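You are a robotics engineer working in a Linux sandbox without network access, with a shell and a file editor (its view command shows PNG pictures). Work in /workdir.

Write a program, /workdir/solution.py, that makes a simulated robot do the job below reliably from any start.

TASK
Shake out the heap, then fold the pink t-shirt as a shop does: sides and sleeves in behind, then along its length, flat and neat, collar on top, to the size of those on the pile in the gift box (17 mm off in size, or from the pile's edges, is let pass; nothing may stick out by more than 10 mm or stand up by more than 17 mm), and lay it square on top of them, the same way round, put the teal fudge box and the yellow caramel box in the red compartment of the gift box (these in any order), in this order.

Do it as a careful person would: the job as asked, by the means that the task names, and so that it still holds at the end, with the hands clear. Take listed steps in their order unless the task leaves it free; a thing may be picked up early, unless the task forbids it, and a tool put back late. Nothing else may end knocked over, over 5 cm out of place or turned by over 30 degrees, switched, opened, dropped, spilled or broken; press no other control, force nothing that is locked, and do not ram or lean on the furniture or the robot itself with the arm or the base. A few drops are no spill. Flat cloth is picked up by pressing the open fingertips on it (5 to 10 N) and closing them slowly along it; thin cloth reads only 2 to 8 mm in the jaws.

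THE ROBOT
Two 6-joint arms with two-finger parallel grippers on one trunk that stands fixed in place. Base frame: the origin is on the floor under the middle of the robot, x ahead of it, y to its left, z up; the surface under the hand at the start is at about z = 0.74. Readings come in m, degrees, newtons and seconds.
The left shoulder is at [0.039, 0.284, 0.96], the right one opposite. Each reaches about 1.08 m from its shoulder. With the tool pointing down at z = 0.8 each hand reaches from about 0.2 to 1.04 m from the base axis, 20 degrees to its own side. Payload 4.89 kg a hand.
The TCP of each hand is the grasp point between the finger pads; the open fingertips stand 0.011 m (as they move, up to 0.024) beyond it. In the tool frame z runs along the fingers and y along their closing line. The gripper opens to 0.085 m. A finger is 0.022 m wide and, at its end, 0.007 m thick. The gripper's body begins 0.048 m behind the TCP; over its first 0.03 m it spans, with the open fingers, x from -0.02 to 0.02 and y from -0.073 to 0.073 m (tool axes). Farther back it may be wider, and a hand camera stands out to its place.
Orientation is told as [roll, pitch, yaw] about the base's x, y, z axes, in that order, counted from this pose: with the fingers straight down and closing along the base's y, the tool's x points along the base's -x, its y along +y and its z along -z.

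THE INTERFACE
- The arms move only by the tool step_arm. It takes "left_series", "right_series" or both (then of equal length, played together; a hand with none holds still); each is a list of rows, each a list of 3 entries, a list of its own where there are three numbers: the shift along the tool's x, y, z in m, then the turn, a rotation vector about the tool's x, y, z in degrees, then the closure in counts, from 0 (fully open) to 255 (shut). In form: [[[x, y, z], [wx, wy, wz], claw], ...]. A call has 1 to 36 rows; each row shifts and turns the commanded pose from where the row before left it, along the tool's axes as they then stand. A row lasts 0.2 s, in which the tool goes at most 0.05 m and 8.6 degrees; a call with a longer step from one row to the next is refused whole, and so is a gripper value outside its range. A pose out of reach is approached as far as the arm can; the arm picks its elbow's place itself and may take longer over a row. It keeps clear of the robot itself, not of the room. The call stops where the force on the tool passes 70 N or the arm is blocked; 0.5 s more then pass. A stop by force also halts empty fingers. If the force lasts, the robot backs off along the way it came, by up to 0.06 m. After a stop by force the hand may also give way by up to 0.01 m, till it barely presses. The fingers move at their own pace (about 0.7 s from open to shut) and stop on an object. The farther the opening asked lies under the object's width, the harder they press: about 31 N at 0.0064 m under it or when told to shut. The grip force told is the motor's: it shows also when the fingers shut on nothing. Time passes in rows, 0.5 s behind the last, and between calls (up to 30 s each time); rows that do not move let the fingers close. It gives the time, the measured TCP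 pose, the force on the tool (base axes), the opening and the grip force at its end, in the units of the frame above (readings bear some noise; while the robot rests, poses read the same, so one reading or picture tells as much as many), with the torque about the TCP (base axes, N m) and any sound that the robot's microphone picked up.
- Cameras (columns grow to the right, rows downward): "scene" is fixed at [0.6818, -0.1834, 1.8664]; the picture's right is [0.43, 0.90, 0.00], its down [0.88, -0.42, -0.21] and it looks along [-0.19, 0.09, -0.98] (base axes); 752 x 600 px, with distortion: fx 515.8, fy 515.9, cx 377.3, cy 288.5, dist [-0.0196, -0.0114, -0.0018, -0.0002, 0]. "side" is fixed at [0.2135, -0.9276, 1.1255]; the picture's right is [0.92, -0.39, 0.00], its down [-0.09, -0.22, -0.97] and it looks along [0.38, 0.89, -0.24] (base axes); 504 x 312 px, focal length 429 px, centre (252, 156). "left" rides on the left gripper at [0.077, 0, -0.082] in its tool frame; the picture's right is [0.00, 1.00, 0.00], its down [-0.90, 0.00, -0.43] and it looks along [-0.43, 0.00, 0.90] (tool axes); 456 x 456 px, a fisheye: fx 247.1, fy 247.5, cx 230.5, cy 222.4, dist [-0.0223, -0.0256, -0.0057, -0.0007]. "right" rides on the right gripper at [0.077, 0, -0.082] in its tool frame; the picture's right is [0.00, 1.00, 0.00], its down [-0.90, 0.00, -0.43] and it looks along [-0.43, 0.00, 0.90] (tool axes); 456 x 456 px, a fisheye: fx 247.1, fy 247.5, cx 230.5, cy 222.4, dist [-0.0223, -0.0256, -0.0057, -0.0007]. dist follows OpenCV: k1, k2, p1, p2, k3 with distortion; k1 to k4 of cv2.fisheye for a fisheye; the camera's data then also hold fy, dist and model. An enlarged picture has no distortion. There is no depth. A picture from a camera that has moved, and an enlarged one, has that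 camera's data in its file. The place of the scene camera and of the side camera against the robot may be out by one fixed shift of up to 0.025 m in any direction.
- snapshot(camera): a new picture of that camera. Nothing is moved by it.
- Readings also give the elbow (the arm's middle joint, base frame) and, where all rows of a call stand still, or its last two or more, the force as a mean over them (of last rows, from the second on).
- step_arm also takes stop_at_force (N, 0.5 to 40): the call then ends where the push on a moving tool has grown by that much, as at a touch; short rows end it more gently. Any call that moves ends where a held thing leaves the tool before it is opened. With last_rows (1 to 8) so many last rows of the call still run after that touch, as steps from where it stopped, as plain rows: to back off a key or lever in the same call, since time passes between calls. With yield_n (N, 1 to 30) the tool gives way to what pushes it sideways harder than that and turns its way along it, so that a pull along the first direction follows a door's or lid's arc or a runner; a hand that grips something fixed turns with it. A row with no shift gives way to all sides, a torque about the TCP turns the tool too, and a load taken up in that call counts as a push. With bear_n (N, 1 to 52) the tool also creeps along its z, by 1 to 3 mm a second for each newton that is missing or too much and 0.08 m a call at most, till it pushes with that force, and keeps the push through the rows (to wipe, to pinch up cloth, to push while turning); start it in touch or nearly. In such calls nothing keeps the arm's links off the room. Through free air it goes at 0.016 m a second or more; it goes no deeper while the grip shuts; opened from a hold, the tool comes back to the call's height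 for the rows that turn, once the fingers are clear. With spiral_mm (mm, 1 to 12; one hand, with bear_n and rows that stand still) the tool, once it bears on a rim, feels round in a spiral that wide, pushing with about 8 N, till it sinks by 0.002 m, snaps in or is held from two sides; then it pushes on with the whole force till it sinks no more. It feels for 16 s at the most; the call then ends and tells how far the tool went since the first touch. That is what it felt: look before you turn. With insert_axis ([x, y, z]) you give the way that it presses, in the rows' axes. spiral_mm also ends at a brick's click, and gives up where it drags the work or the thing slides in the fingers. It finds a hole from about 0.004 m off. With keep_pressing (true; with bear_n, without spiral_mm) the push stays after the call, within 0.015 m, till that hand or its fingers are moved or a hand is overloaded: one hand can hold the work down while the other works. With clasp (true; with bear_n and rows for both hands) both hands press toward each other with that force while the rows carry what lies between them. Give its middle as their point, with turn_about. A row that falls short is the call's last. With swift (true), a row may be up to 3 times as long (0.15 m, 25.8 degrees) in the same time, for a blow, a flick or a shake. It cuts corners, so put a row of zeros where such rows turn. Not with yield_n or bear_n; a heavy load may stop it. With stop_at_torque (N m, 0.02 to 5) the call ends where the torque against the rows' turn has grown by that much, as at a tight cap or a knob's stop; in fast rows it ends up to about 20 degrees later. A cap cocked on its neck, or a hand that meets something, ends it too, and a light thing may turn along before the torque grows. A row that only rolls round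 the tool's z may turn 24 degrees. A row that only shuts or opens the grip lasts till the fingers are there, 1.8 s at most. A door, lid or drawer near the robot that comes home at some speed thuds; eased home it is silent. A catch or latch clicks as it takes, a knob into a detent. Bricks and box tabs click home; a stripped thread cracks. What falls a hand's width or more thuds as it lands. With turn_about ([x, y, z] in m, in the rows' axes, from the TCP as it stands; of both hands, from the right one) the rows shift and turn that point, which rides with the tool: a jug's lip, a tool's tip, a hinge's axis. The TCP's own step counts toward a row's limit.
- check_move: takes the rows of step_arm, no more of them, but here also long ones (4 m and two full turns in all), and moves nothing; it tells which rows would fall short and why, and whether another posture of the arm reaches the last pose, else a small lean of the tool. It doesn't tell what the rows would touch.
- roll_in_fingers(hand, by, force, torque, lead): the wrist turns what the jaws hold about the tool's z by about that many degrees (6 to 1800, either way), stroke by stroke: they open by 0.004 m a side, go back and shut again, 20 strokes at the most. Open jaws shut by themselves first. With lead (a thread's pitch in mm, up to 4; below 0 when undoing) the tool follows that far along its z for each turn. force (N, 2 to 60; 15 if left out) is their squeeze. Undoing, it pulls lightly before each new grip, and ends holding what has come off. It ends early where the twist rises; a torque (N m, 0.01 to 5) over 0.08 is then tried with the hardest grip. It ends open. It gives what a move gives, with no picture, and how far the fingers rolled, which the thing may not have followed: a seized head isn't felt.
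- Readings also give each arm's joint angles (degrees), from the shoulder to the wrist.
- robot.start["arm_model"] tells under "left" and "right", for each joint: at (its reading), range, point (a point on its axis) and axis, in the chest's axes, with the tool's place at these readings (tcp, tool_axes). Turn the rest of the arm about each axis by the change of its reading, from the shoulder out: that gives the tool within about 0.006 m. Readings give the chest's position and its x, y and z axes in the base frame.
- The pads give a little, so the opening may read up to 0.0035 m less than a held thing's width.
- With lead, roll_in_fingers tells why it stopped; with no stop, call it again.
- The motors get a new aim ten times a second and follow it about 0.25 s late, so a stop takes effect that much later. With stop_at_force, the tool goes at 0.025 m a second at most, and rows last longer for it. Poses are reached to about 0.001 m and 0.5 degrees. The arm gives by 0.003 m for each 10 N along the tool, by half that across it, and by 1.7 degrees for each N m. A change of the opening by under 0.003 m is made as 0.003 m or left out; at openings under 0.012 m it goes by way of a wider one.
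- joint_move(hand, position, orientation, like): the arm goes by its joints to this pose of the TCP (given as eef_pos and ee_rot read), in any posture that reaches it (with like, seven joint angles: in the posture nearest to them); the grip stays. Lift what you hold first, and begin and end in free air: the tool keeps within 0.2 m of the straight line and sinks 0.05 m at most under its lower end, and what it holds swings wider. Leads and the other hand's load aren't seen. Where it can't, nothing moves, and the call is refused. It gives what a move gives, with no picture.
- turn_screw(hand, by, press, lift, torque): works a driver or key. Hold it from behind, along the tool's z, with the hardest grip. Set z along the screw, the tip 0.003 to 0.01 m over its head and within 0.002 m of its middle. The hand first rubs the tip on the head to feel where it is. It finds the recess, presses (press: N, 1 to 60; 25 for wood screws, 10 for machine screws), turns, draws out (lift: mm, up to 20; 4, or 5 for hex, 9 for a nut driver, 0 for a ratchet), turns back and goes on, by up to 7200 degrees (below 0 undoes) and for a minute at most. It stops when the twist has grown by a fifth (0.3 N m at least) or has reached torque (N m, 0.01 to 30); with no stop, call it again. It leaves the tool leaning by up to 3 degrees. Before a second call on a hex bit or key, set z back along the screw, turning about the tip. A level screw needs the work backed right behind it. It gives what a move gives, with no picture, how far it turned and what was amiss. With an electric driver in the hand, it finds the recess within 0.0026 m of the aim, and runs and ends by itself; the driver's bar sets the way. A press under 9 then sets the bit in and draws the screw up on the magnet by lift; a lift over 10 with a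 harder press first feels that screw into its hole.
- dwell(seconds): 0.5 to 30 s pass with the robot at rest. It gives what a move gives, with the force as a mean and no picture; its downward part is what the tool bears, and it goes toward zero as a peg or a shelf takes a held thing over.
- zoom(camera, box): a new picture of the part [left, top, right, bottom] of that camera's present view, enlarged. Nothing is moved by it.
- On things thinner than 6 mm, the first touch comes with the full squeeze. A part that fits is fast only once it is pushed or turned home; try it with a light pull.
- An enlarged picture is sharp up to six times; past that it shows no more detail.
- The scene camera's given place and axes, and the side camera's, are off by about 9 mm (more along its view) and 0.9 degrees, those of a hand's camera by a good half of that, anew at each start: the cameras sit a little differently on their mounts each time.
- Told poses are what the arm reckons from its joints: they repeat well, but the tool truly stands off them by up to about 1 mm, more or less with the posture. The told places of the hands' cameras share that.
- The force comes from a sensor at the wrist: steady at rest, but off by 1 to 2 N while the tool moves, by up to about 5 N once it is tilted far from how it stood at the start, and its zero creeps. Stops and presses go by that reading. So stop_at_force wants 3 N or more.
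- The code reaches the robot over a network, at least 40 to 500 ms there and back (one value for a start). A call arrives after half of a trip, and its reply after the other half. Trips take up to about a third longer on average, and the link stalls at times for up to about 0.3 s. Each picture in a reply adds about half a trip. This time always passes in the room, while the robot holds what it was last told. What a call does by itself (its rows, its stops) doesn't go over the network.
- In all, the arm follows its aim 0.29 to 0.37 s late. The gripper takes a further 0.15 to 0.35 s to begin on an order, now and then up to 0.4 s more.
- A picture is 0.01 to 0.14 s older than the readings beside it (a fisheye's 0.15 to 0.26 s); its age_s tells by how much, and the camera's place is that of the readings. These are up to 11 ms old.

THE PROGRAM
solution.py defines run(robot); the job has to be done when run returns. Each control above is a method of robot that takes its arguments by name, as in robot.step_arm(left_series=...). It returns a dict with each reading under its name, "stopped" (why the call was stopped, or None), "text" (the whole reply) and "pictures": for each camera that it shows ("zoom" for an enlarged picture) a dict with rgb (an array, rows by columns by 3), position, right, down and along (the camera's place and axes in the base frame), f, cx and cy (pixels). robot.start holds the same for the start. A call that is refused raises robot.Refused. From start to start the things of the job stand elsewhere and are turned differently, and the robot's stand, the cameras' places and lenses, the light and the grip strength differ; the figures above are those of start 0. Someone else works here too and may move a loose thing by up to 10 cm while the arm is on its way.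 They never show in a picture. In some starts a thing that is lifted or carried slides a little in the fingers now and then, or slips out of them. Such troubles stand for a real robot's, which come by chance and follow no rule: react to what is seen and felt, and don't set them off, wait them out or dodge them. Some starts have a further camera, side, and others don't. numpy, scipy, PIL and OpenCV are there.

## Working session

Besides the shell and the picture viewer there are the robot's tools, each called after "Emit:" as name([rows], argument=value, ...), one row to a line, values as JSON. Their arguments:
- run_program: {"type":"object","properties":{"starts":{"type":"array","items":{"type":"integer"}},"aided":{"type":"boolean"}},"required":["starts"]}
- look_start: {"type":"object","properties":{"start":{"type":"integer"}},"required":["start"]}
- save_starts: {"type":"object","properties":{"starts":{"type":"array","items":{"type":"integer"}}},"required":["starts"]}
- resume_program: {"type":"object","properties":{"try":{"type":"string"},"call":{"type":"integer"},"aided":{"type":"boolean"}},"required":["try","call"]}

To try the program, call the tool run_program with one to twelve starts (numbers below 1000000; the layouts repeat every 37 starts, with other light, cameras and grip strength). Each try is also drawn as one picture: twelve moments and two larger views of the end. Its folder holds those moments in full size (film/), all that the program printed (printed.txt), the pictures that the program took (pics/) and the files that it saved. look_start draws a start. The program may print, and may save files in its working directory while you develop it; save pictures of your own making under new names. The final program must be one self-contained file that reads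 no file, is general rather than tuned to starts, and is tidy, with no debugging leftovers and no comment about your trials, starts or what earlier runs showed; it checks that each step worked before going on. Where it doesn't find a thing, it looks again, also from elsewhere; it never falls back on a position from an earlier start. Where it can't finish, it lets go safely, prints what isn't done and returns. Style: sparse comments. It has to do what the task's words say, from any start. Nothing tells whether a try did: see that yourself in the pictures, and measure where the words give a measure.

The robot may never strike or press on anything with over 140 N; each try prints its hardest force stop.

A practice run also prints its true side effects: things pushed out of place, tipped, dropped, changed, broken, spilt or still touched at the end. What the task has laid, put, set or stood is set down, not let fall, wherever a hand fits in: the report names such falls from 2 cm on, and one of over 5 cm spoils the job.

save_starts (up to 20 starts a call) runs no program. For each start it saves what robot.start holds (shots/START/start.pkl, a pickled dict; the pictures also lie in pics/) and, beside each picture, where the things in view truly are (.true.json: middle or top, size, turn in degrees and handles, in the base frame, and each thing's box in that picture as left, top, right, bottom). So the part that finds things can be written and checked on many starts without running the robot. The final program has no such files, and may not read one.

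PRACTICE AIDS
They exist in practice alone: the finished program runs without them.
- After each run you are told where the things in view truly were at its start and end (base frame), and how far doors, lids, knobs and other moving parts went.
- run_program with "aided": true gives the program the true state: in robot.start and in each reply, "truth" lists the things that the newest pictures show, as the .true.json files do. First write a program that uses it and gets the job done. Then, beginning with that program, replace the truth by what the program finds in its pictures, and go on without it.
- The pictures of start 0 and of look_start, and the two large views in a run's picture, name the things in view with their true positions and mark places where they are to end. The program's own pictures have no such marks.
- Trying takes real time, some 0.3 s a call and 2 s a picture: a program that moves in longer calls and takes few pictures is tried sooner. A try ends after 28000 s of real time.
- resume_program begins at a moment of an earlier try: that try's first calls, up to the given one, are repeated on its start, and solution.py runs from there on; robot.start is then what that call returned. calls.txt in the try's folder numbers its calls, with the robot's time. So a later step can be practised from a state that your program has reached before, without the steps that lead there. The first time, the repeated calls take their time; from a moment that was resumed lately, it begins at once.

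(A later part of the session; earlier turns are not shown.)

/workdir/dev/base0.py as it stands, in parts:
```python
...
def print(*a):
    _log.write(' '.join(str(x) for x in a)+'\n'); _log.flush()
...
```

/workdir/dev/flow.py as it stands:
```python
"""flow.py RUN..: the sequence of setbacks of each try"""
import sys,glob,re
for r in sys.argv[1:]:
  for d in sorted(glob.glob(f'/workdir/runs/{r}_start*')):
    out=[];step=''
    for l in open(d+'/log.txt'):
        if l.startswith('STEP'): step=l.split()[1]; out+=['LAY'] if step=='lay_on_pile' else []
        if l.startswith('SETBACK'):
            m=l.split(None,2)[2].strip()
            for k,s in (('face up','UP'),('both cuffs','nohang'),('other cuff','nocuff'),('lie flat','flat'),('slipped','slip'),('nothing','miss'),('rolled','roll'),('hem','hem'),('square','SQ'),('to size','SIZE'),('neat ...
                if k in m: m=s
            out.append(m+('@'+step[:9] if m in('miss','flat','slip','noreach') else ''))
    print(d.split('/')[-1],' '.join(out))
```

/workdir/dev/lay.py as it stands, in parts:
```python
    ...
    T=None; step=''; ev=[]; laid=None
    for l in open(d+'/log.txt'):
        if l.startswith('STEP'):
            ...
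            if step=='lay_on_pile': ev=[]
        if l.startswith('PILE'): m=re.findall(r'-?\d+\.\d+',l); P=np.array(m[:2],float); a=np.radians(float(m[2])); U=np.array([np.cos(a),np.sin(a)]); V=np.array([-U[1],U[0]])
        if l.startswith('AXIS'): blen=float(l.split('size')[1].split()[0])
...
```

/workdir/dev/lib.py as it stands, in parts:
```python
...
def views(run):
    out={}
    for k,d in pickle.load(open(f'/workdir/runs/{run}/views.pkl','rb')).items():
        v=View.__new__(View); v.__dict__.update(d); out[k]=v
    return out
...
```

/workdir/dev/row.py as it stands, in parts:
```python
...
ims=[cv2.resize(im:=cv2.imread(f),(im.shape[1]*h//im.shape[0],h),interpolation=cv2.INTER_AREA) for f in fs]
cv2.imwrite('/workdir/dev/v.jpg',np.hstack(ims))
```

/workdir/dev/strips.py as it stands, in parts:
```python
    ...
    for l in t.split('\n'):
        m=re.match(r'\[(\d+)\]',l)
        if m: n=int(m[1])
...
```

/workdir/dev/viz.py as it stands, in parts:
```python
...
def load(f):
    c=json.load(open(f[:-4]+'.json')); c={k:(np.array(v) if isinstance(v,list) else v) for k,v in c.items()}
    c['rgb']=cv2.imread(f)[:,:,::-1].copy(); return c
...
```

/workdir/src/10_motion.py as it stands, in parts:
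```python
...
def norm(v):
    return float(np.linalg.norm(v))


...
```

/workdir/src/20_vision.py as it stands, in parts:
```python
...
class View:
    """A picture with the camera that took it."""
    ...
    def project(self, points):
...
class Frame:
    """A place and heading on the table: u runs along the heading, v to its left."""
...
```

```bash
cd /workdir && for d in runs/036_start*; do echo $d; grep -E "^(RESULT|EDGES|BUNDLE|TOP|SETB)" $d/log.txt | sed -E 's/\([0-9., -]*\) //; s/vs pile.*//; s/cam.*//; s/ z \[[^]]*\]//' | cut -c1-170; done; python3 - <<'EOF'
import cv2,numpy as np,glob,re,pickle
exec(''.join(open(f).read() for f in sorted(glob.glob('/workdir/src/[123]*.py'))))
def F(l): m=[float(x) for x in re.findall(r'-?\d+\.\d+',l)]; return Frame(m[:2],*m[2:5])
ims=[]
for d in sorted(glob.glob('/workdir/runs/036_start*')):
    V=pickle.load(open(d+'/views.pkl','rb')); row=[]
    for l in open(d+'/log.txt'):
        m=re.match(r'\[(\d+)\]',l)
        if m: n=int(m[1])
        if l.startswith('PILE'): P=F(l)
        if l.startswith('TOP'):
            v=View.__new__(View); v.__dict__=V[max(k for k in V if k<=n)]
            z,u=np.mgrid[0.875:0.765:-0.0005,0.155:-0.155:-0.0005]; u=-u
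            at=v.project(np.dstack([P.at(u[...,None]),z])).astype(np.float32); im=cv2.remap(v.rgb,at[...,0],at[...,1],cv2.INTER_LINEAR)[:,:,::-1].copy()
            t=l.split(); y=int((0.875-float(t[3]))*2000); im[y,::4]=(255,0,0); cv2.putText(im,d[23:]+' '+' '.join(t[1:4]),(2,16),0,0.55,(0,0,0),2); row.append(im)
    ims+=row[:1]+row[1:][-1:]
ims+=[np.zeros_like(ims[0])]*(-len(ims)%3)
cv2.imwrite('/workdir/dev/v.jpg',np.vstack([np.hstack(ims[i:i+3]) for i in range(0,len(ims),3)]),[1,88])
EOF
```

```text
runs/036_start150
SETBACK Setback the shirt slipped
BUNDLE yaw 4.4 size 0.2106 x 0.1752 out 0.0024 
RESULT laid top 0.844 corners [[-99, 78], [-93, -82], [57, -90], [57, 80]] hem [[-57, 71], [-53, -62]] neck [23. 19.]
TOP 0.838 true 0.836 
TOP 0.836 true 0.835 
TOP 0.835 true 0.834 
SETBACK Setback something stands up from it
runs/036_start153
BUNDLE yaw -0.6 size 0.2062 x 0.1795 out 0.0048 
RESULT laid top 0.841 corners [[-92, -87], [91, -80], [64, 72], [-101, 81]] hem [[52, 34], [74, -56]] neck [ 77. -16.]
TOP 0.831 true 0.831 
TOP 0.825 true 0.826 
EDGES [-17.  22.  -1.   5.]
RESULT  top 0.826 corners [[-105, -92], [85, -85], [71, 79], [-132, 69]] hem [[51, 36], [69, -54]] neck [84. -9.]
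BUNDLE yaw -4.5 size 0.2274 x 0.1910 out 0.0073 
SETBACK Setback it doesn't lie square on the pile
SETBACK Missed it lay in the gift box
runs/036_start155
BUNDLE yaw 2.2 size 0.2083 x 0.1770 out 0.0050 
RESULT laid top 0.837 corners [[-96, 76], [-93, -85], [114, -59], [87, 83]] hem [[87, 44], [93, -50]] neck [100.  -6.]
TOP 0.832 true 0.829 
TOP 0.83 true 0.827 
TOP 0.828 true 0.826 
EDGES [-8. 11. -3. -2.]
RESULT  top 0.826 corners [[-118, 74], [-109, -86], [92, -75], [80, 92]] hem [[83, 49], [89, -50]] neck [94.  3.]
BUNDLE yaw 1.1 size 0.2290 x 0.1795 out 0.0025 
runs/036_start156
BUNDLE yaw -1.7 size 0.2156 x 0.1844 out 0.0066 
RESULT laid top 0.838 corners [[-94, 82], [-90, -88], [122, -55], [119, 70]] hem [[89, 46], [52, -73]] neck [116.  -0.]
TOP 0.824 true 0.829 
EDGES [  2. -11.  -2.   1.]
RESULT  top 0.829 corners [[-99, 82], [-97, -90], [126, -53], [119, 73]] hem [[91, 48], [55, -77]] neck [118.   2.]
BUNDLE yaw 2.8 size 0.2219 x 0.1862 out 0.0038 
runs/036_start158
BUNDLE yaw 1.7 size 0.2152 x 0.1667 out 0.0017 
RESULT laid top 0.843 corners [[-93, -73], [78, -97], [98, 80], [-80, 81]] hem [[-15, 61], [21, -47]] neck [101. -11.]
TOP 0.837 true 0.835 
TOP 0.834 true 0.833 
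TOP 0.835 true 0.833 
SETBACK Setback something stands up from it
runs/036_start162
BUNDLE yaw 3.4 size 0.2064 x 0.1730 out 0.0040 
RESULT laid top 0.843 corners [[-90, 85], [-86, -84], [88, -77], [87, 89]] hem [[97, 56], [54, -40]] neck [96. 11.]
TOP 0.833 true 0.834 
TOP 0.832 true 0.833 
TOP 0.831 true 0.832 
SETBACK Setback something stands up from it
runs/036_start163
SETBACK Missed its cuff was out of reach
BUNDLE yaw 1.0 size 0.2064 x 0.1854 out 0.0068 
RESULT laid top 0.844 corners [[-101, 80], [-96, -83], [77, -63], [50, 86]] hem [[27, 78], [-21, -16]] neck [79. 10.]
TOP 0.839 true 0.834 
TOP 0.834 true 0.83 
TOP 0.832 true 0.829 
SETBACK Setback something stands up from it
runs/036_start164
BUNDLE yaw 1.6 size 0.2057 x 0.1780 out 0.0015 
RESULT laid top 0.834 corners [[-93, 84], [-86, -84], [102, -79], [96, 80]] hem [[86, 55], [88, -36]] neck [104.   1.]
TOP 0.823 true 0.823 
EDGES [ 2.  5.  2. -2.]
RESULT  top 0.823 corners [[-107, 85], [-99, -87], [106, -77], [91, 89]] hem [[86, 55], [90, -37]] neck [108.   3.]
BUNDLE yaw 0.7 size 0.2345 x 0.1881 out 0.0043 
runs/036_start166
BUNDLE yaw 2.4 size 0.2043 x 0.1754 out 0.0040 
RESULT laid top 0.834 corners [[-91, -81], [109, -74], [84, 87], [-98, 85]] hem [[84, 87], [88, -54]] neck [ 98. -20.]
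TOP 0.824 true 0.825 
EDGES [-10.   6.   5.   8.]
RESULT  top 0.825 corners [[-101, -87], [91, -89], [83, 89], [-110, 78]] hem [[83, 89], [88, -55]] neck [100. -19.]
BUNDLE yaw -4.3 size 0.2276 x 0.2027 out 0.0072 
SETBACK Setback it isn't folded to size
SETBACK Missed it lay in the gift box
SETBACK Setback it doesn't open out
runs/036_start187
BUNDLE yaw 2.0 size 0.2081 x 0.1773 out 0.0028 
RESULT laid top 0.836 corners [[-91, 88], [-95, -83], [94, -88], [45, 111]] hem [[30, 61], [-6, -77]] neck [98.  0.]
TOP 0.834 true 0.835 
TOP 0.834 true 0.834 
TOP 0.834 true 0.834 
SETBACK Setback something stands up from it
SETBACK Missed it lay in the gift box
runs/036_start195
BUNDLE yaw 3.7 size 0.2150 x 0.1648 out 0.0020 
RESULT laid top 0.837 corners [[-100, 74], [-93, -77], [89, -92], [93, 79]] hem [[85, 42], [23, -38]] neck [96. -1.]
TOP 0.831 true 0.83 
TOP 0.828 true 0.829 
EDGES [-10.   7.  -4.  -2.]
RESULT  top 0.829 corners [[-111, 82], [-108, -75], [89, -93], [86, 87]] hem [[84, 42], [25, -38]] neck [96. -2.]
BUNDLE yaw -41.6 size 0.2230 x 0.1813 out 0.0042 
runs/036_start200
SETBACK Missed its cuff was out of reach
BUNDLE yaw 8.9 size 0.2052 x 0.1710 out 0.0044 
RESULT laid top 0.846 corners [[-92, -76], [86, -74], [67, 75], [-88, 80]] hem [[-7, 49], [-4, -26]] neck [89.  3.]
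TOP 0.836 true 0.836 
TOP 0.835 true 0.835 
TOP 0.834 true 0.834 
SETBACK Setback something stands up from it
```

View /workdir/dev/v.jpg

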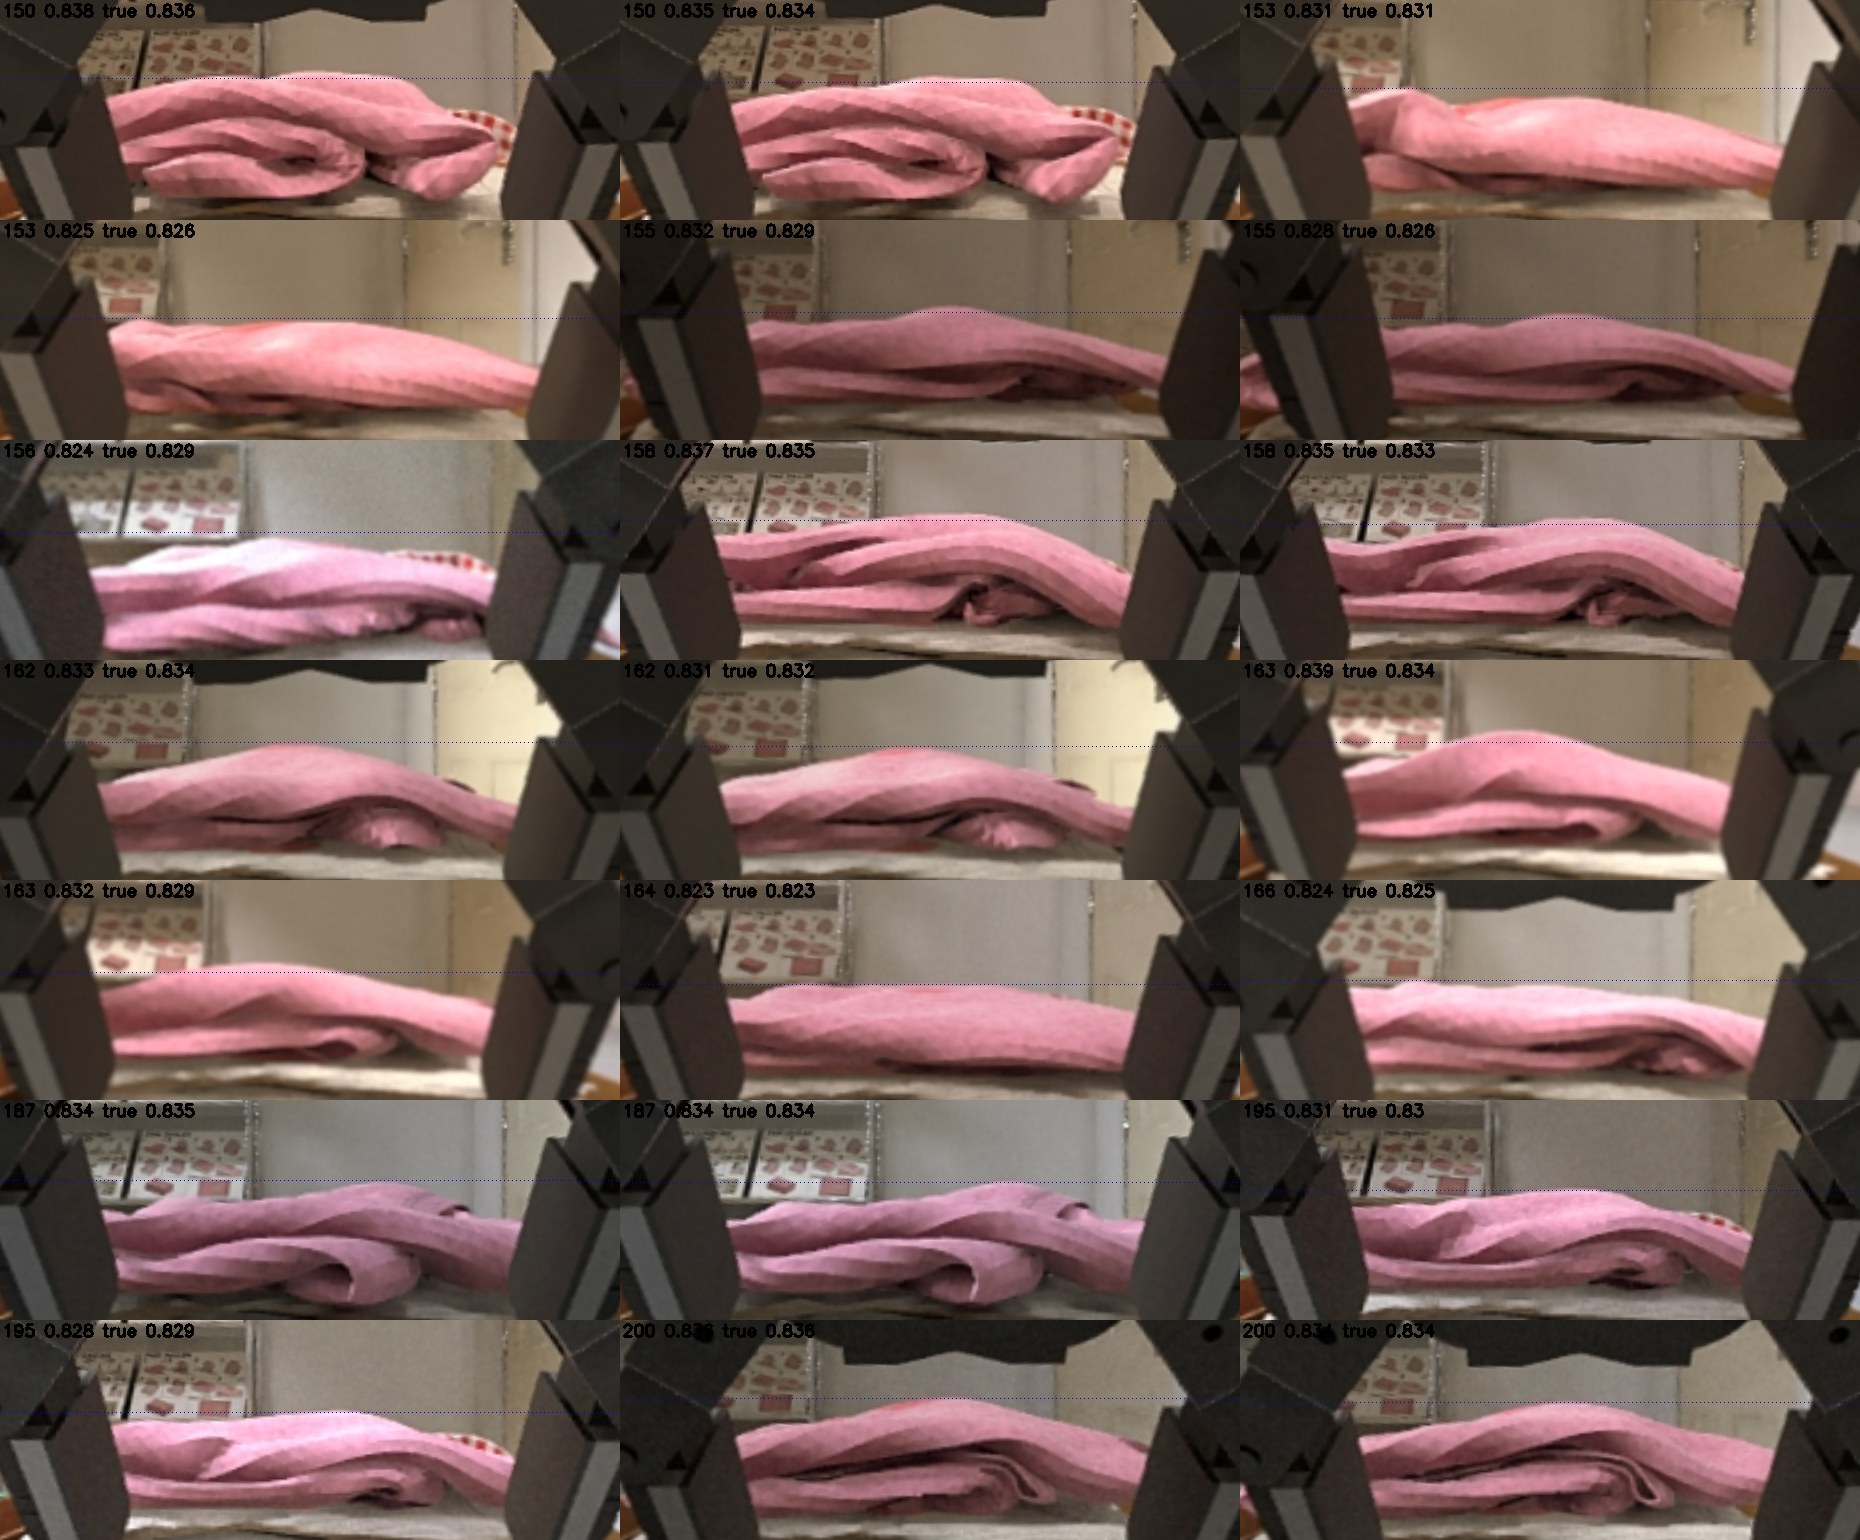

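```bash
cd /workdir && cat dev/known.py | cut -c1-200 | head -30; cat dev/dbg.py | cut -c1-220; for s in 187 200; do grep -n -A60 "STEP lay_on_pile" runs/036_start$s/log.txt | grep -E "\[[0-9]+\]|    T|PILE" | cut -c1-230 | sed -n 3,22p; done; sed -n 84,96p runs/036_start187/calls.txt | cut -c1-120
```

```text
KNOWN={0: {'cam': [0.6818, -0.1834, 1.8664], 'comp': {'top': [0.505, 0.264, 0.752], 'yaw': -94.0}, 'pile': {'centre': [0.668, 0.252, 0.783], 'yaw': -93.0}, 'heap': [0.827, -0.43, 0.772], 'own': [[0.84
def which(sc): return min(KNOWN,key=lambda i: norm(np.array(KNOWN[i]["cam"])-sc["position"]))

import time


_log=open('log.txt','w')
def LOG(*a):
    _log.write(' '.join(str(x) for x in a)+'\n'); _log.flush()
class Spy:
    def __init__(s,r):
        s.r=r; s.start=r.start; s.Refused=r.Refused; s.n=0; s.t0=time.time(); s.T={}; s.keep(r.start)
    def keep(s,o):
        for t in o.get('truth') or []: s.T[t['name']]=t
    def __getattr__(s,name):
        f=getattr(s.r,name)
        def call(**kw):
            o=f(**kw); s.n+=1; s.keep(o)
            n=max([len(v) for k,v in kw.items() if k.endswith('series')]+[0])
            opt={k:v for k,v in kw.items() if not k.endswith('series')}
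            LOG(f"[{s.n}] {name} n={n} {opt} wall {time.time()-s.t0:.0f} t={o.get('time')}")
            for h in HANDS:
                if h+'_series' in kw: LOG('    ',h,o[h+'_eef_pos'],o[h+'_ee_rot'],o[h+'_ft_force'],o[h+'_opening'],o[h+'_grasp_force'])
            for ln in o['text'].split('\n'):
                if ln and not ln.startswith(('left_','right_','time','chest','pictures','left joints allow','right joints allow','truth','taken','stops so far')) and 'f, cx and cy' not in ln: LOG('     >',ln[:200])
            if name=='step_arm' or name=='zoom':
                for t in o.get('truth') or []:
                    if 'pink' in t['name'] and t!=getattr(s,'_l',None): LOG('    T',t['own_corners'],t['neck'],t['lies_open'],t['top_z']); s._l=t
            return o
        return call
    def th(s,k): return next(v for n,v in s.T.items() if k in n)
def zoom_at(robot,c,p,half):
    d=np.asarray(p)-c['position']; z=d@c['along']; u=np.array([c['cx']+c['f']*(d@c['right'])/z,c['cy']+c['f']*(d@c['down'])/z]); r=half*c['f']/z
    return robot.zoom(camera='scene',box=[int(x) for x in (max(0,u[0]-r),max(0,u[1]-r),min(752,u[0]+r),min(600,u[1]+r))])['pictures']['zoom']
240-[75] snapshot n=0 {'camera': 'left'} wall 690 t=None
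241-PILE (1.0428,0.1024) yaw -41.8 size 0.2261 x 0.1886 | COMP (0.9227,0.2093) yaw 48.2 size 0.2378 x 0.0510
242-[76] step_arm n=7 {'swift': True} wall 693 t=166.3
245-[77] snapshot n=0 {'camera': 'right'} wall 695 t=None
248-[78] step_arm n=7 {'swift': True} wall 698 t=170.7
251-[79] step_arm n=4 {} wall 709 t=172.5
254-    T [[0.584, -0.161, 0.789], [0.577, -0.217, 0.784], [0.658, -0.216, 0.757], [0.634, -0.242, 0.754]] [0.531, -0.182, 0.742] 0.24 0.807
255-[80] step_arm n=1 {'bear_n': 10.0} wall 786 t=178.4
258-    T [[0.593, -0.16, 0.79], [0.576, -0.214, 0.776], [0.67, -0.215, 0.757], [0.648, -0.242, 0.753]] [0.543, -0.186, 0.742] 0.23 0.811
259-[81] step_arm n=8 {} wall 818 t=181.0
262-    T [[0.53, -0.136, 0.835], [0.513, -0.265, 0.846], [0.536, -0.219, 0.959], [0.552, -0.241, 0.941]] [0.553, -0.178, 0.835] 0.09 1.051
263-[82] step_arm n=20 {} wall 872 t=186.9
266-    T [[1.081, 0.134, 0.833], [0.982, 0.044, 0.845], [1.02, 0.072, 0.959], [1.025, 0.044, 0.951]] [1.065, 0.084, 0.843] 0.09 1.053
267-[83] step_arm n=7 {'swift': True} wall 916 t=190.0
270-    T [[1.107, 0.129, 0.795], [0.989, 0.049, 0.795], [1.017, 0.083, 0.804], [1.017, 0.062, 0.826]] [1.117, 0.04, 0.8] 0.24 0.847
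271-[84] step_arm n=1 {} wall 931 t=191.2
274-    T [[1.107, 0.129, 0.795], [0.989, 0.049, 0.795], [1.017, 0.083, 0.804], [1.018, 0.061, 0.826]] [1.117, 0.04, 0.8] 0.24 0.836
275-[85] step_arm n=1 {} wall 948 t=192.8
278-    T [[1.107, 0.129, 0.795], [0.989, 0.049, 0.795], [1.018, 0.083, 0.804], [1.02, 0.061, 0.826]] [1.118, 0.039, 0.799] 0.25 0.836
279-[86] step_arm n=3 {} wall 961 t=194.5
265-[84] snapshot n=0 {'camera': 'left'} wall 832 t=None
266-PILE (0.8636,0.2472) yaw -3.1 size 0.2283 x 0.1879 | COMP (0.7002,0.2568) yaw 86.9 size 0.2367 x 0.0498
267-[85] step_arm n=8 {'swift': True} wall 835 t=179.7
270-[86] snapshot n=0 {'camera': 'right'} wall 836 t=None
273-[87] step_arm n=7 {'swift': True} wall 839 t=182.4
276-[88] step_arm n=4 {} wall 847 t=183.9
279-    T [[0.576, -0.147, 0.757], [0.591, -0.176, 0.745], [0.664, -0.241, 0.753], [0.7, -0.2, 0.746]] [0.603, -0.173, 0.742] 0.23 0.796
280-[89] step_arm n=1 {'bear_n': 10.0} wall 887 t=186.6
283-    T [[0.586, -0.134, 0.742], [0.605, -0.178, 0.742], [0.68, -0.242, 0.752], [0.712, -0.199, 0.746]] [0.617, -0.173, 0.742] 0.22 0.782
284-[90] step_arm n=8 {} wall 917 t=189.0
287-    T [[0.598, -0.133, 0.838], [0.602, -0.206, 0.837], [0.615, -0.257, 0.904], [0.632, -0.21, 0.936]] [0.627, -0.171, 0.845] 0.09 1.055
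288-[91] step_arm n=17 {} wall 955 t=193.1
291-    T [[0.868, 0.287, 0.835], [0.859, 0.21, 0.835], [0.866, 0.16, 0.903], [0.888, 0.204, 0.936]] [0.891, 0.237, 0.845] 0.08 1.053
292-[92] step_arm n=6 {'swift': True} wall 990 t=195.5
295-    T [[0.858, 0.294, 0.795], [0.858, 0.219, 0.795], [0.9, 0.17, 0.803], [0.876, 0.215, 0.84]] [0.948, 0.244, 0.806] 0.19 0.853
296-[93] step_arm n=1 {} wall 1003 t=196.4
299-    T [[0.858, 0.294, 0.795], [0.858, 0.219, 0.795], [0.899, 0.17, 0.804], [0.873, 0.215, 0.839]] [0.947, 0.243, 0.806] 0.19 0.845
300-[94] step_arm n=1 {} wall 1020 t=197.9
303-    T [[0.859, 0.294, 0.795], [0.858, 0.219, 0.795], [0.903, 0.169, 0.802], [0.881, 0.216, 0.839]] [0.952, 0.243, 0.803] 0.2 0.846
304-[95] step_arm n=3 {} wall 1034 t=199.2
84 191.2 s step_arm
85 192.8 s step_arm
86 194.5 s step_arm
87 199.0 s step_arm
88 207.3 s step_arm
89 210.5 s step_arm
90 213.9 s step_arm
91 214.2 s snapshot
92 217.4 s step_arm
93 225.8 s step_arm
94 229.5 s step_arm
95 232.9 s step_arm
96 233.2 s snapshot
```

```bash
cd /workdir && cat > dev/chain.py <<'EOF'
import numpy as np,itertools
def sim(ways,drag,tau,L=0.205,lin=0.5,N=14):
    K=len(ways); n=max(map(len,ways)); W=np.array([[w[0]]*(n-len(w))+list(w) for w in ways],float)
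    dt=0.002; l=L/N; X=np.zeros((K,N+1,2)); X[:]=W[:,:1]; X[:,:,1]-=np.arange(N+1)*l; V=np.zeros_like(X)
    a=W[:,0].copy(); b=a.copy(); first=np.full(K,np.nan); pitch=np.array([np.sin(0.6),-np.cos(0.6)])
    for s in range(-400,int((n*0.2+0.7)/dt)):
        t=max(0,s*dt)/0.2; i=min(int(t),n-1); j=min(i+1,n-1); aim=W[:,i]+(W[:,j]-W[:,i])*min(1,t-i)
        a+=(aim-a)*dt/tau; b+=(a-b)*dt/tau
        T=np.gradient(X,axis=1); T/=np.linalg.norm(T,axis=2,keepdims=True); Nn=T[...,::-1]*(1,-1); vn=(V*Nn).sum(2,keepdims=True)
        V+=dt*((0,-9.81)-drag*np.abs(vn)*vn*Nn-(lin+20*(s<0))*V); P=X+V*dt
        for _ in range(6):
            P[:,0]=b; P[:,1]=b+l*pitch
            for o in (0,1):
                d=P[:,o+1::2]-P[:,o:-1:2]; r=np.linalg.norm(d,axis=2,keepdims=True); c=0.5*(r-l)*d/r; P[:,o:-1:2]+=c; P[:,o+1::2]-=c
        c=0.004*(P[:,:-2]+P[:,2:]-2*P[:,1:-1]); P[:,1:-1]+=c; P[:,:-2]-=c/2; P[:,2:]-=c/2
        pen=np.maximum(-P[...,1],0); P[...,1]+=pen; dx=P[...,0]-X[...,0]; P[...,0]-=np.sign(dx)*np.minimum(np.abs(dx),0.8*pen)
        hit=np.isnan(first)&(pen[:,-1]>0); first[hit]=P[hit,-1,0]
        V=(P-X)/dt; X=P
    return first,X[:,-1,0]
h=0.199
def way(back,H,pump,drop,hb=0.035):
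    w=[(0,hb)]+[(-back/2,hb),(-back,hb),(-back/2,(hb+H)/2),(0,H)]*pump; z=H
    for du,dz in drop: z=max(z-dz,-0.165); w.append((du,z))
    return [(u,h+z) for u,z in w]+[(-0.072,0.015)]
if __name__=='__main__':
    drops={'now':((-.04,.13),(-.08,.14)),'straight':((0,.147),(-.04,.14)),'late':((0,.05),(-.02,.145),(-.06,.1)),'mid':((0,.1),(-.03,.143),(-.07,.1)),'hold':((0,0),(0,.147),(-.04,.14)),'retreat':((-.04,.06),(-.06,.145),(-.07,.1))}
    keys=list(itertools.product((0.16,0.22,0.28),(0.015,0.05,0.085),(1,2),drops)); ways=[way(b,H,p,drops[d]) for b,H,p,d in keys]
    R=np.array([sim(ways,drag,tau) for drag,tau in ((1.5,0.05),(1.5,0.1),(5,0.05),(5,0.1),(12,0.07))])*1000
    np.set_printoptions(precision=0,suppress=True,linewidth=200)
    print(keys[0],R[:,0,0],R[:,1,0])
    for i in np.argsort(-np.minimum(R[:,1],125).mean(0))[:40]: print(keys[i],R[:,0,i],R[:,1,i])
EOF
time python3 dev/chain.py
```

```text
(0.16, 0.015, 1, 'now') [ -6. -41. -38. -60. -70.] [  6.  -5. -24. -48. -78.]
(0.22, 0.05, 2, 'hold') [144. 121. 120.  91.  48.] [127.  98. 121.  90.  55.]
(0.28, 0.05, 2, 'hold') [143. 125. 128.  96.  42.] [127.  98. 127. 101.  40.]
(0.22, 0.05, 1, 'hold') [138. 111. 116.  86.  49.] [127.  98. 119.  85.  52.]
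(0.28, 0.05, 1, 'hold') [139. 119. 125.  91.  42.] [127.  98. 124.  92.  40.]
(0.16, 0.05, 2, 'hold') [139. 111. 109.  83.  53.] [126. 100.  98.  81.  68.]
(0.16, 0.05, 1, 'hold') [128.  98. 104.  77.  53.] [121.  91. 105.  78.  68.]
(0.28, 0.015, 2, 'hold') [163. 147. 131.  80.  -0.] [127. 127. 127.  78.   5.]
(0.28, 0.015, 1, 'hold') [158. 137. 127.  71.   1.] [127. 127. 127.  77.   6.]
(0.22, 0.015, 2, 'hold') [165. 142. 122.  77.  11.] [127. 127. 127.  69.  10.]
(0.22, 0.015, 1, 'hold') [155. 128. 116.  71.  12.] [127. 122. 123.  75.  10.]
(0.16, 0.015, 2, 'hold') [157. 130. 109.  74.  23.] [127. 120. 119.  77.  10.]
(0.28, 0.085, 2, 'late') [131. 118. 118.  89.  16.] [119.  98. 116.  89.  27.]
(0.28, 0.085, 1, 'late') [128. 113. 115.  85.  18.] [117.  97. 115.  86.  27.]
(0.22, 0.05, 1, 'late') [146. 123. 104.  62.  -2.] [127. 116. 113.  68.  10.]
(0.22, 0.085, 1, 'late') [128. 107. 108.  81.  30.] [116.  98.  98.  76.  42.]
(0.16, 0.085, 2, 'late') [129. 106. 102.  79.  41.] [112.  94.  98.  79.  48.]
(0.22, 0.085, 2, 'late') [132. 115. 111.  85.  29.] [117.  99.  94.  81.  39.]
(0.22, 0.05, 2, 'late') [154. 135. 110.  67.  -5.] [127. 118. 118.  69.  -2.]
(0.28, 0.085, 2, 'hold') [124. 102. 115.  86.  61.] [98. 84. 98. 83. 58.]
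(0.22, 0.085, 2, 'hold') [121.  97. 108.  80.  62.] [ 98.  80. 105.  77.  59.]
(0.16, 0.05, 2, 'late') [147. 124.  99.  68.  12.] [127. 111. 104.  69.  10.]
(0.28, 0.05, 2, 'late') [154. 141. 119.  64. -19.] [127. 119. 127.  69. -19.]
(0.28, 0.05, 1, 'late') [148. 132. 114.  58. -17.] [127. 119. 120.  68. -15.]
(0.28, 0.085, 1, 'hold') [121.  97. 114.  83.  61.] [98. 83. 98. 80. 58.]
(0.16, 0.05, 1, 'late') [136. 108.  93.  61.  15.] [127. 106. 107.  65.  10.]
(0.16, 0.015, 1, 'hold') [141. 111. 102.  66.  26.] [127.  98. 107.  72.  10.]
(0.16, 0.085, 1, 'late') [121.  95.  98.  73.  42.] [95. 89. 98. 74. 48.]
(0.22, 0.085, 1, 'hold') [119.  89. 106.  76.  62.] [98. 78. 98. 68. 59.]
(0.16, 0.085, 1, 'mid') [135. 105.  84.  56.   6.] [127. 104.  98.  62.   9.]
(0.22, 0.085, 2, 'mid') [151. 133.  98.  56. -18.] [126. 116. 106.  65. -20.]
(0.16, 0.085, 2, 'hold') [116.  85.  98.  71.  60.] [98. 72. 94. 68. 59.]
(0.16, 0.085, 2, 'mid') [145. 122.  91.  62.   2.] [126.  94. 100.  66.   5.]
(0.28, 0.085, 2, 'mid') [151. 139. 107.  50. -36.] [126. 118. 115.  64. -32.]
(0.22, 0.085, 1, 'mid') [144. 121.  90.  53. -15.] [126. 114. 100.  68. -24.]
(0.16, 0.085, 1, 'hold') [109.  76.  94.  66.  60.] [98. 68. 92. 66. 53.]
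(0.28, 0.085, 1, 'mid') [146. 129.  97.  46. -33.] [126. 118. 103.  57. -28.]
(0.16, 0.05, 2, 'retreat') [110.  99.  88.  63.   5.] [98. 88. 90. 67. 10.]
(0.22, 0.05, 1, 'retreat') [105.  97.  92.  59. -13.] [ 98.  90.  97.  68. -12.]
(0.22, 0.05, 2, 'retreat') [112. 107.  94.  63. -17.] [ 96.  98.  96.  69. -19.]
(0.28, 0.05, 1, 'retreat') [106. 102.  97.  57. -31.] [ 98.  98.  96.  68. -20.]
real	0m13.040s
user	0m13.098s
sys	0m0.028s
```

```bash
cd /workdir && grep -n -B22 "SETBACK Setback the shirt slipped" runs/036_start150/log.txt | cut -c1-200 | tail -24; python3 dev/flow.py 036; python3 dev/bund.py 036
```

```text
144-[50] step_arm n=5 {'swift': True} wall 428 t=104.7
145-     left [0.6521, 0.2257, 1.0398] [-0.3, -0.1, 0.8] [0.2, -0.6, 0.7] 0.0852 0.1
146-     right [0.7483, -0.1936, 1.1581] [-0.2, -0.2, 0.7] [0.2, -0.4, 0.1] 0.0852 0.1
147-[51] snapshot n=0 {'camera': 'right'} wall 429 t=None
148-SEEN [ 0.002 -0.198] [0.438 0.25 ] body (0.9384,-0.1925) yaw 0.1 size 0.4292 x 0.3224 lop 0.004
149-GRIPS  {'left': (-15, array([32., -8.])), 'right': (0, array([24.,  0.]))}
150-[52] step_arm n=9 {'swift': True} wall 432 t=108.6
151-     left [0.9028, -0.043, 0.8479] [0.1, -33.1, -15.0] [0.7, -1.3, 1.3] 0.0296 0.1
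152-     right [0.6036, 0.0346, 0.8488] [-0.2, -23.8, 0.4] [0.9, 0.2, -0.3] 0.0296 0.0
153-[53] step_arm n=4 {} wall 437 t=110.2
154-     left [0.9027, -0.043, 0.7696] [0.1, -33.1, -15.0] [0.3, -1.6, 1.7] 0.0296 0.0
155-     right [0.6065, 0.035, 0.7691] [-0.1, -23.8, 0.4] [0.8, 0.8, -0.6] 0.0296 0.0
156-    T [[0.936, -0.032, 0.742], [0.936, -0.345, 0.743], [0.645, -0.352, 0.748], [0.607, 0.054, 0.741]] [0.52, -0.192, 0.742] 0.96 0.77
157-[54] step_arm n=1 {'bear_n': 7.0} wall 471 t=116.1
158-     left [0.906, -0.0439, 0.7678] [-0.3, -33.1, -14.8] [-0.6, -1.1, 8.2] 0.0036 11.0
159-     right [0.6089, 0.0349, 0.7681] [-0.1, -24.0, -0.2] [-0.3, -0.7, 9.9] 0.0016 9.4
160-    T [[0.946, -0.046, 0.746], [0.939, -0.338, 0.744], [0.647, -0.351, 0.747], [0.609, 0.04, 0.74]] [0.527, -0.181, 0.742] 0.94 0.769
161-[55] step_arm n=15 {} wall 498 t=120.2
162-     left [0.9027, -0.1486, 0.7724] [0.3, -33.0, -15.1] [0.8, -0.9, 2.8] 0.0032 9.3
163-     right [0.6068, -0.225, 0.7733] [0.5, -24.1, 0.1] [1.1, 0.8, 0.2] 0.0 0.1
164-     > stopped in row 15 (right hand): the held thing left the tool; the commanded pose is now the measured one
165-    T [[0.944, -0.153, 0.752], [0.939, -0.338, 0.744], [0.647, -0.351, 0.747], [0.6, -0.216, 0.746]] [0.528, -0.18, 0.742] 0.71 0.776
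166:SETBACK Setback the shirt slipped
036_start150 slip@fold_left LAY something stands up from it
036_start153 LAY SQ it lay in the gift box
036_start155 LAY
036_start156 LAY
036_start158 LAY something stands up from it
036_start162 LAY something stands up from it
036_start163 its cuff was out of reach LAY something stands up from it
036_start164 LAY
036_start166 LAY SIZE it lay in the gift box it doesn't open out
036_start187 LAY something stands up from it it lay in the gift box
036_start195 LAY
036_start200 its cuff was out of reach LAY something stands up from it
```

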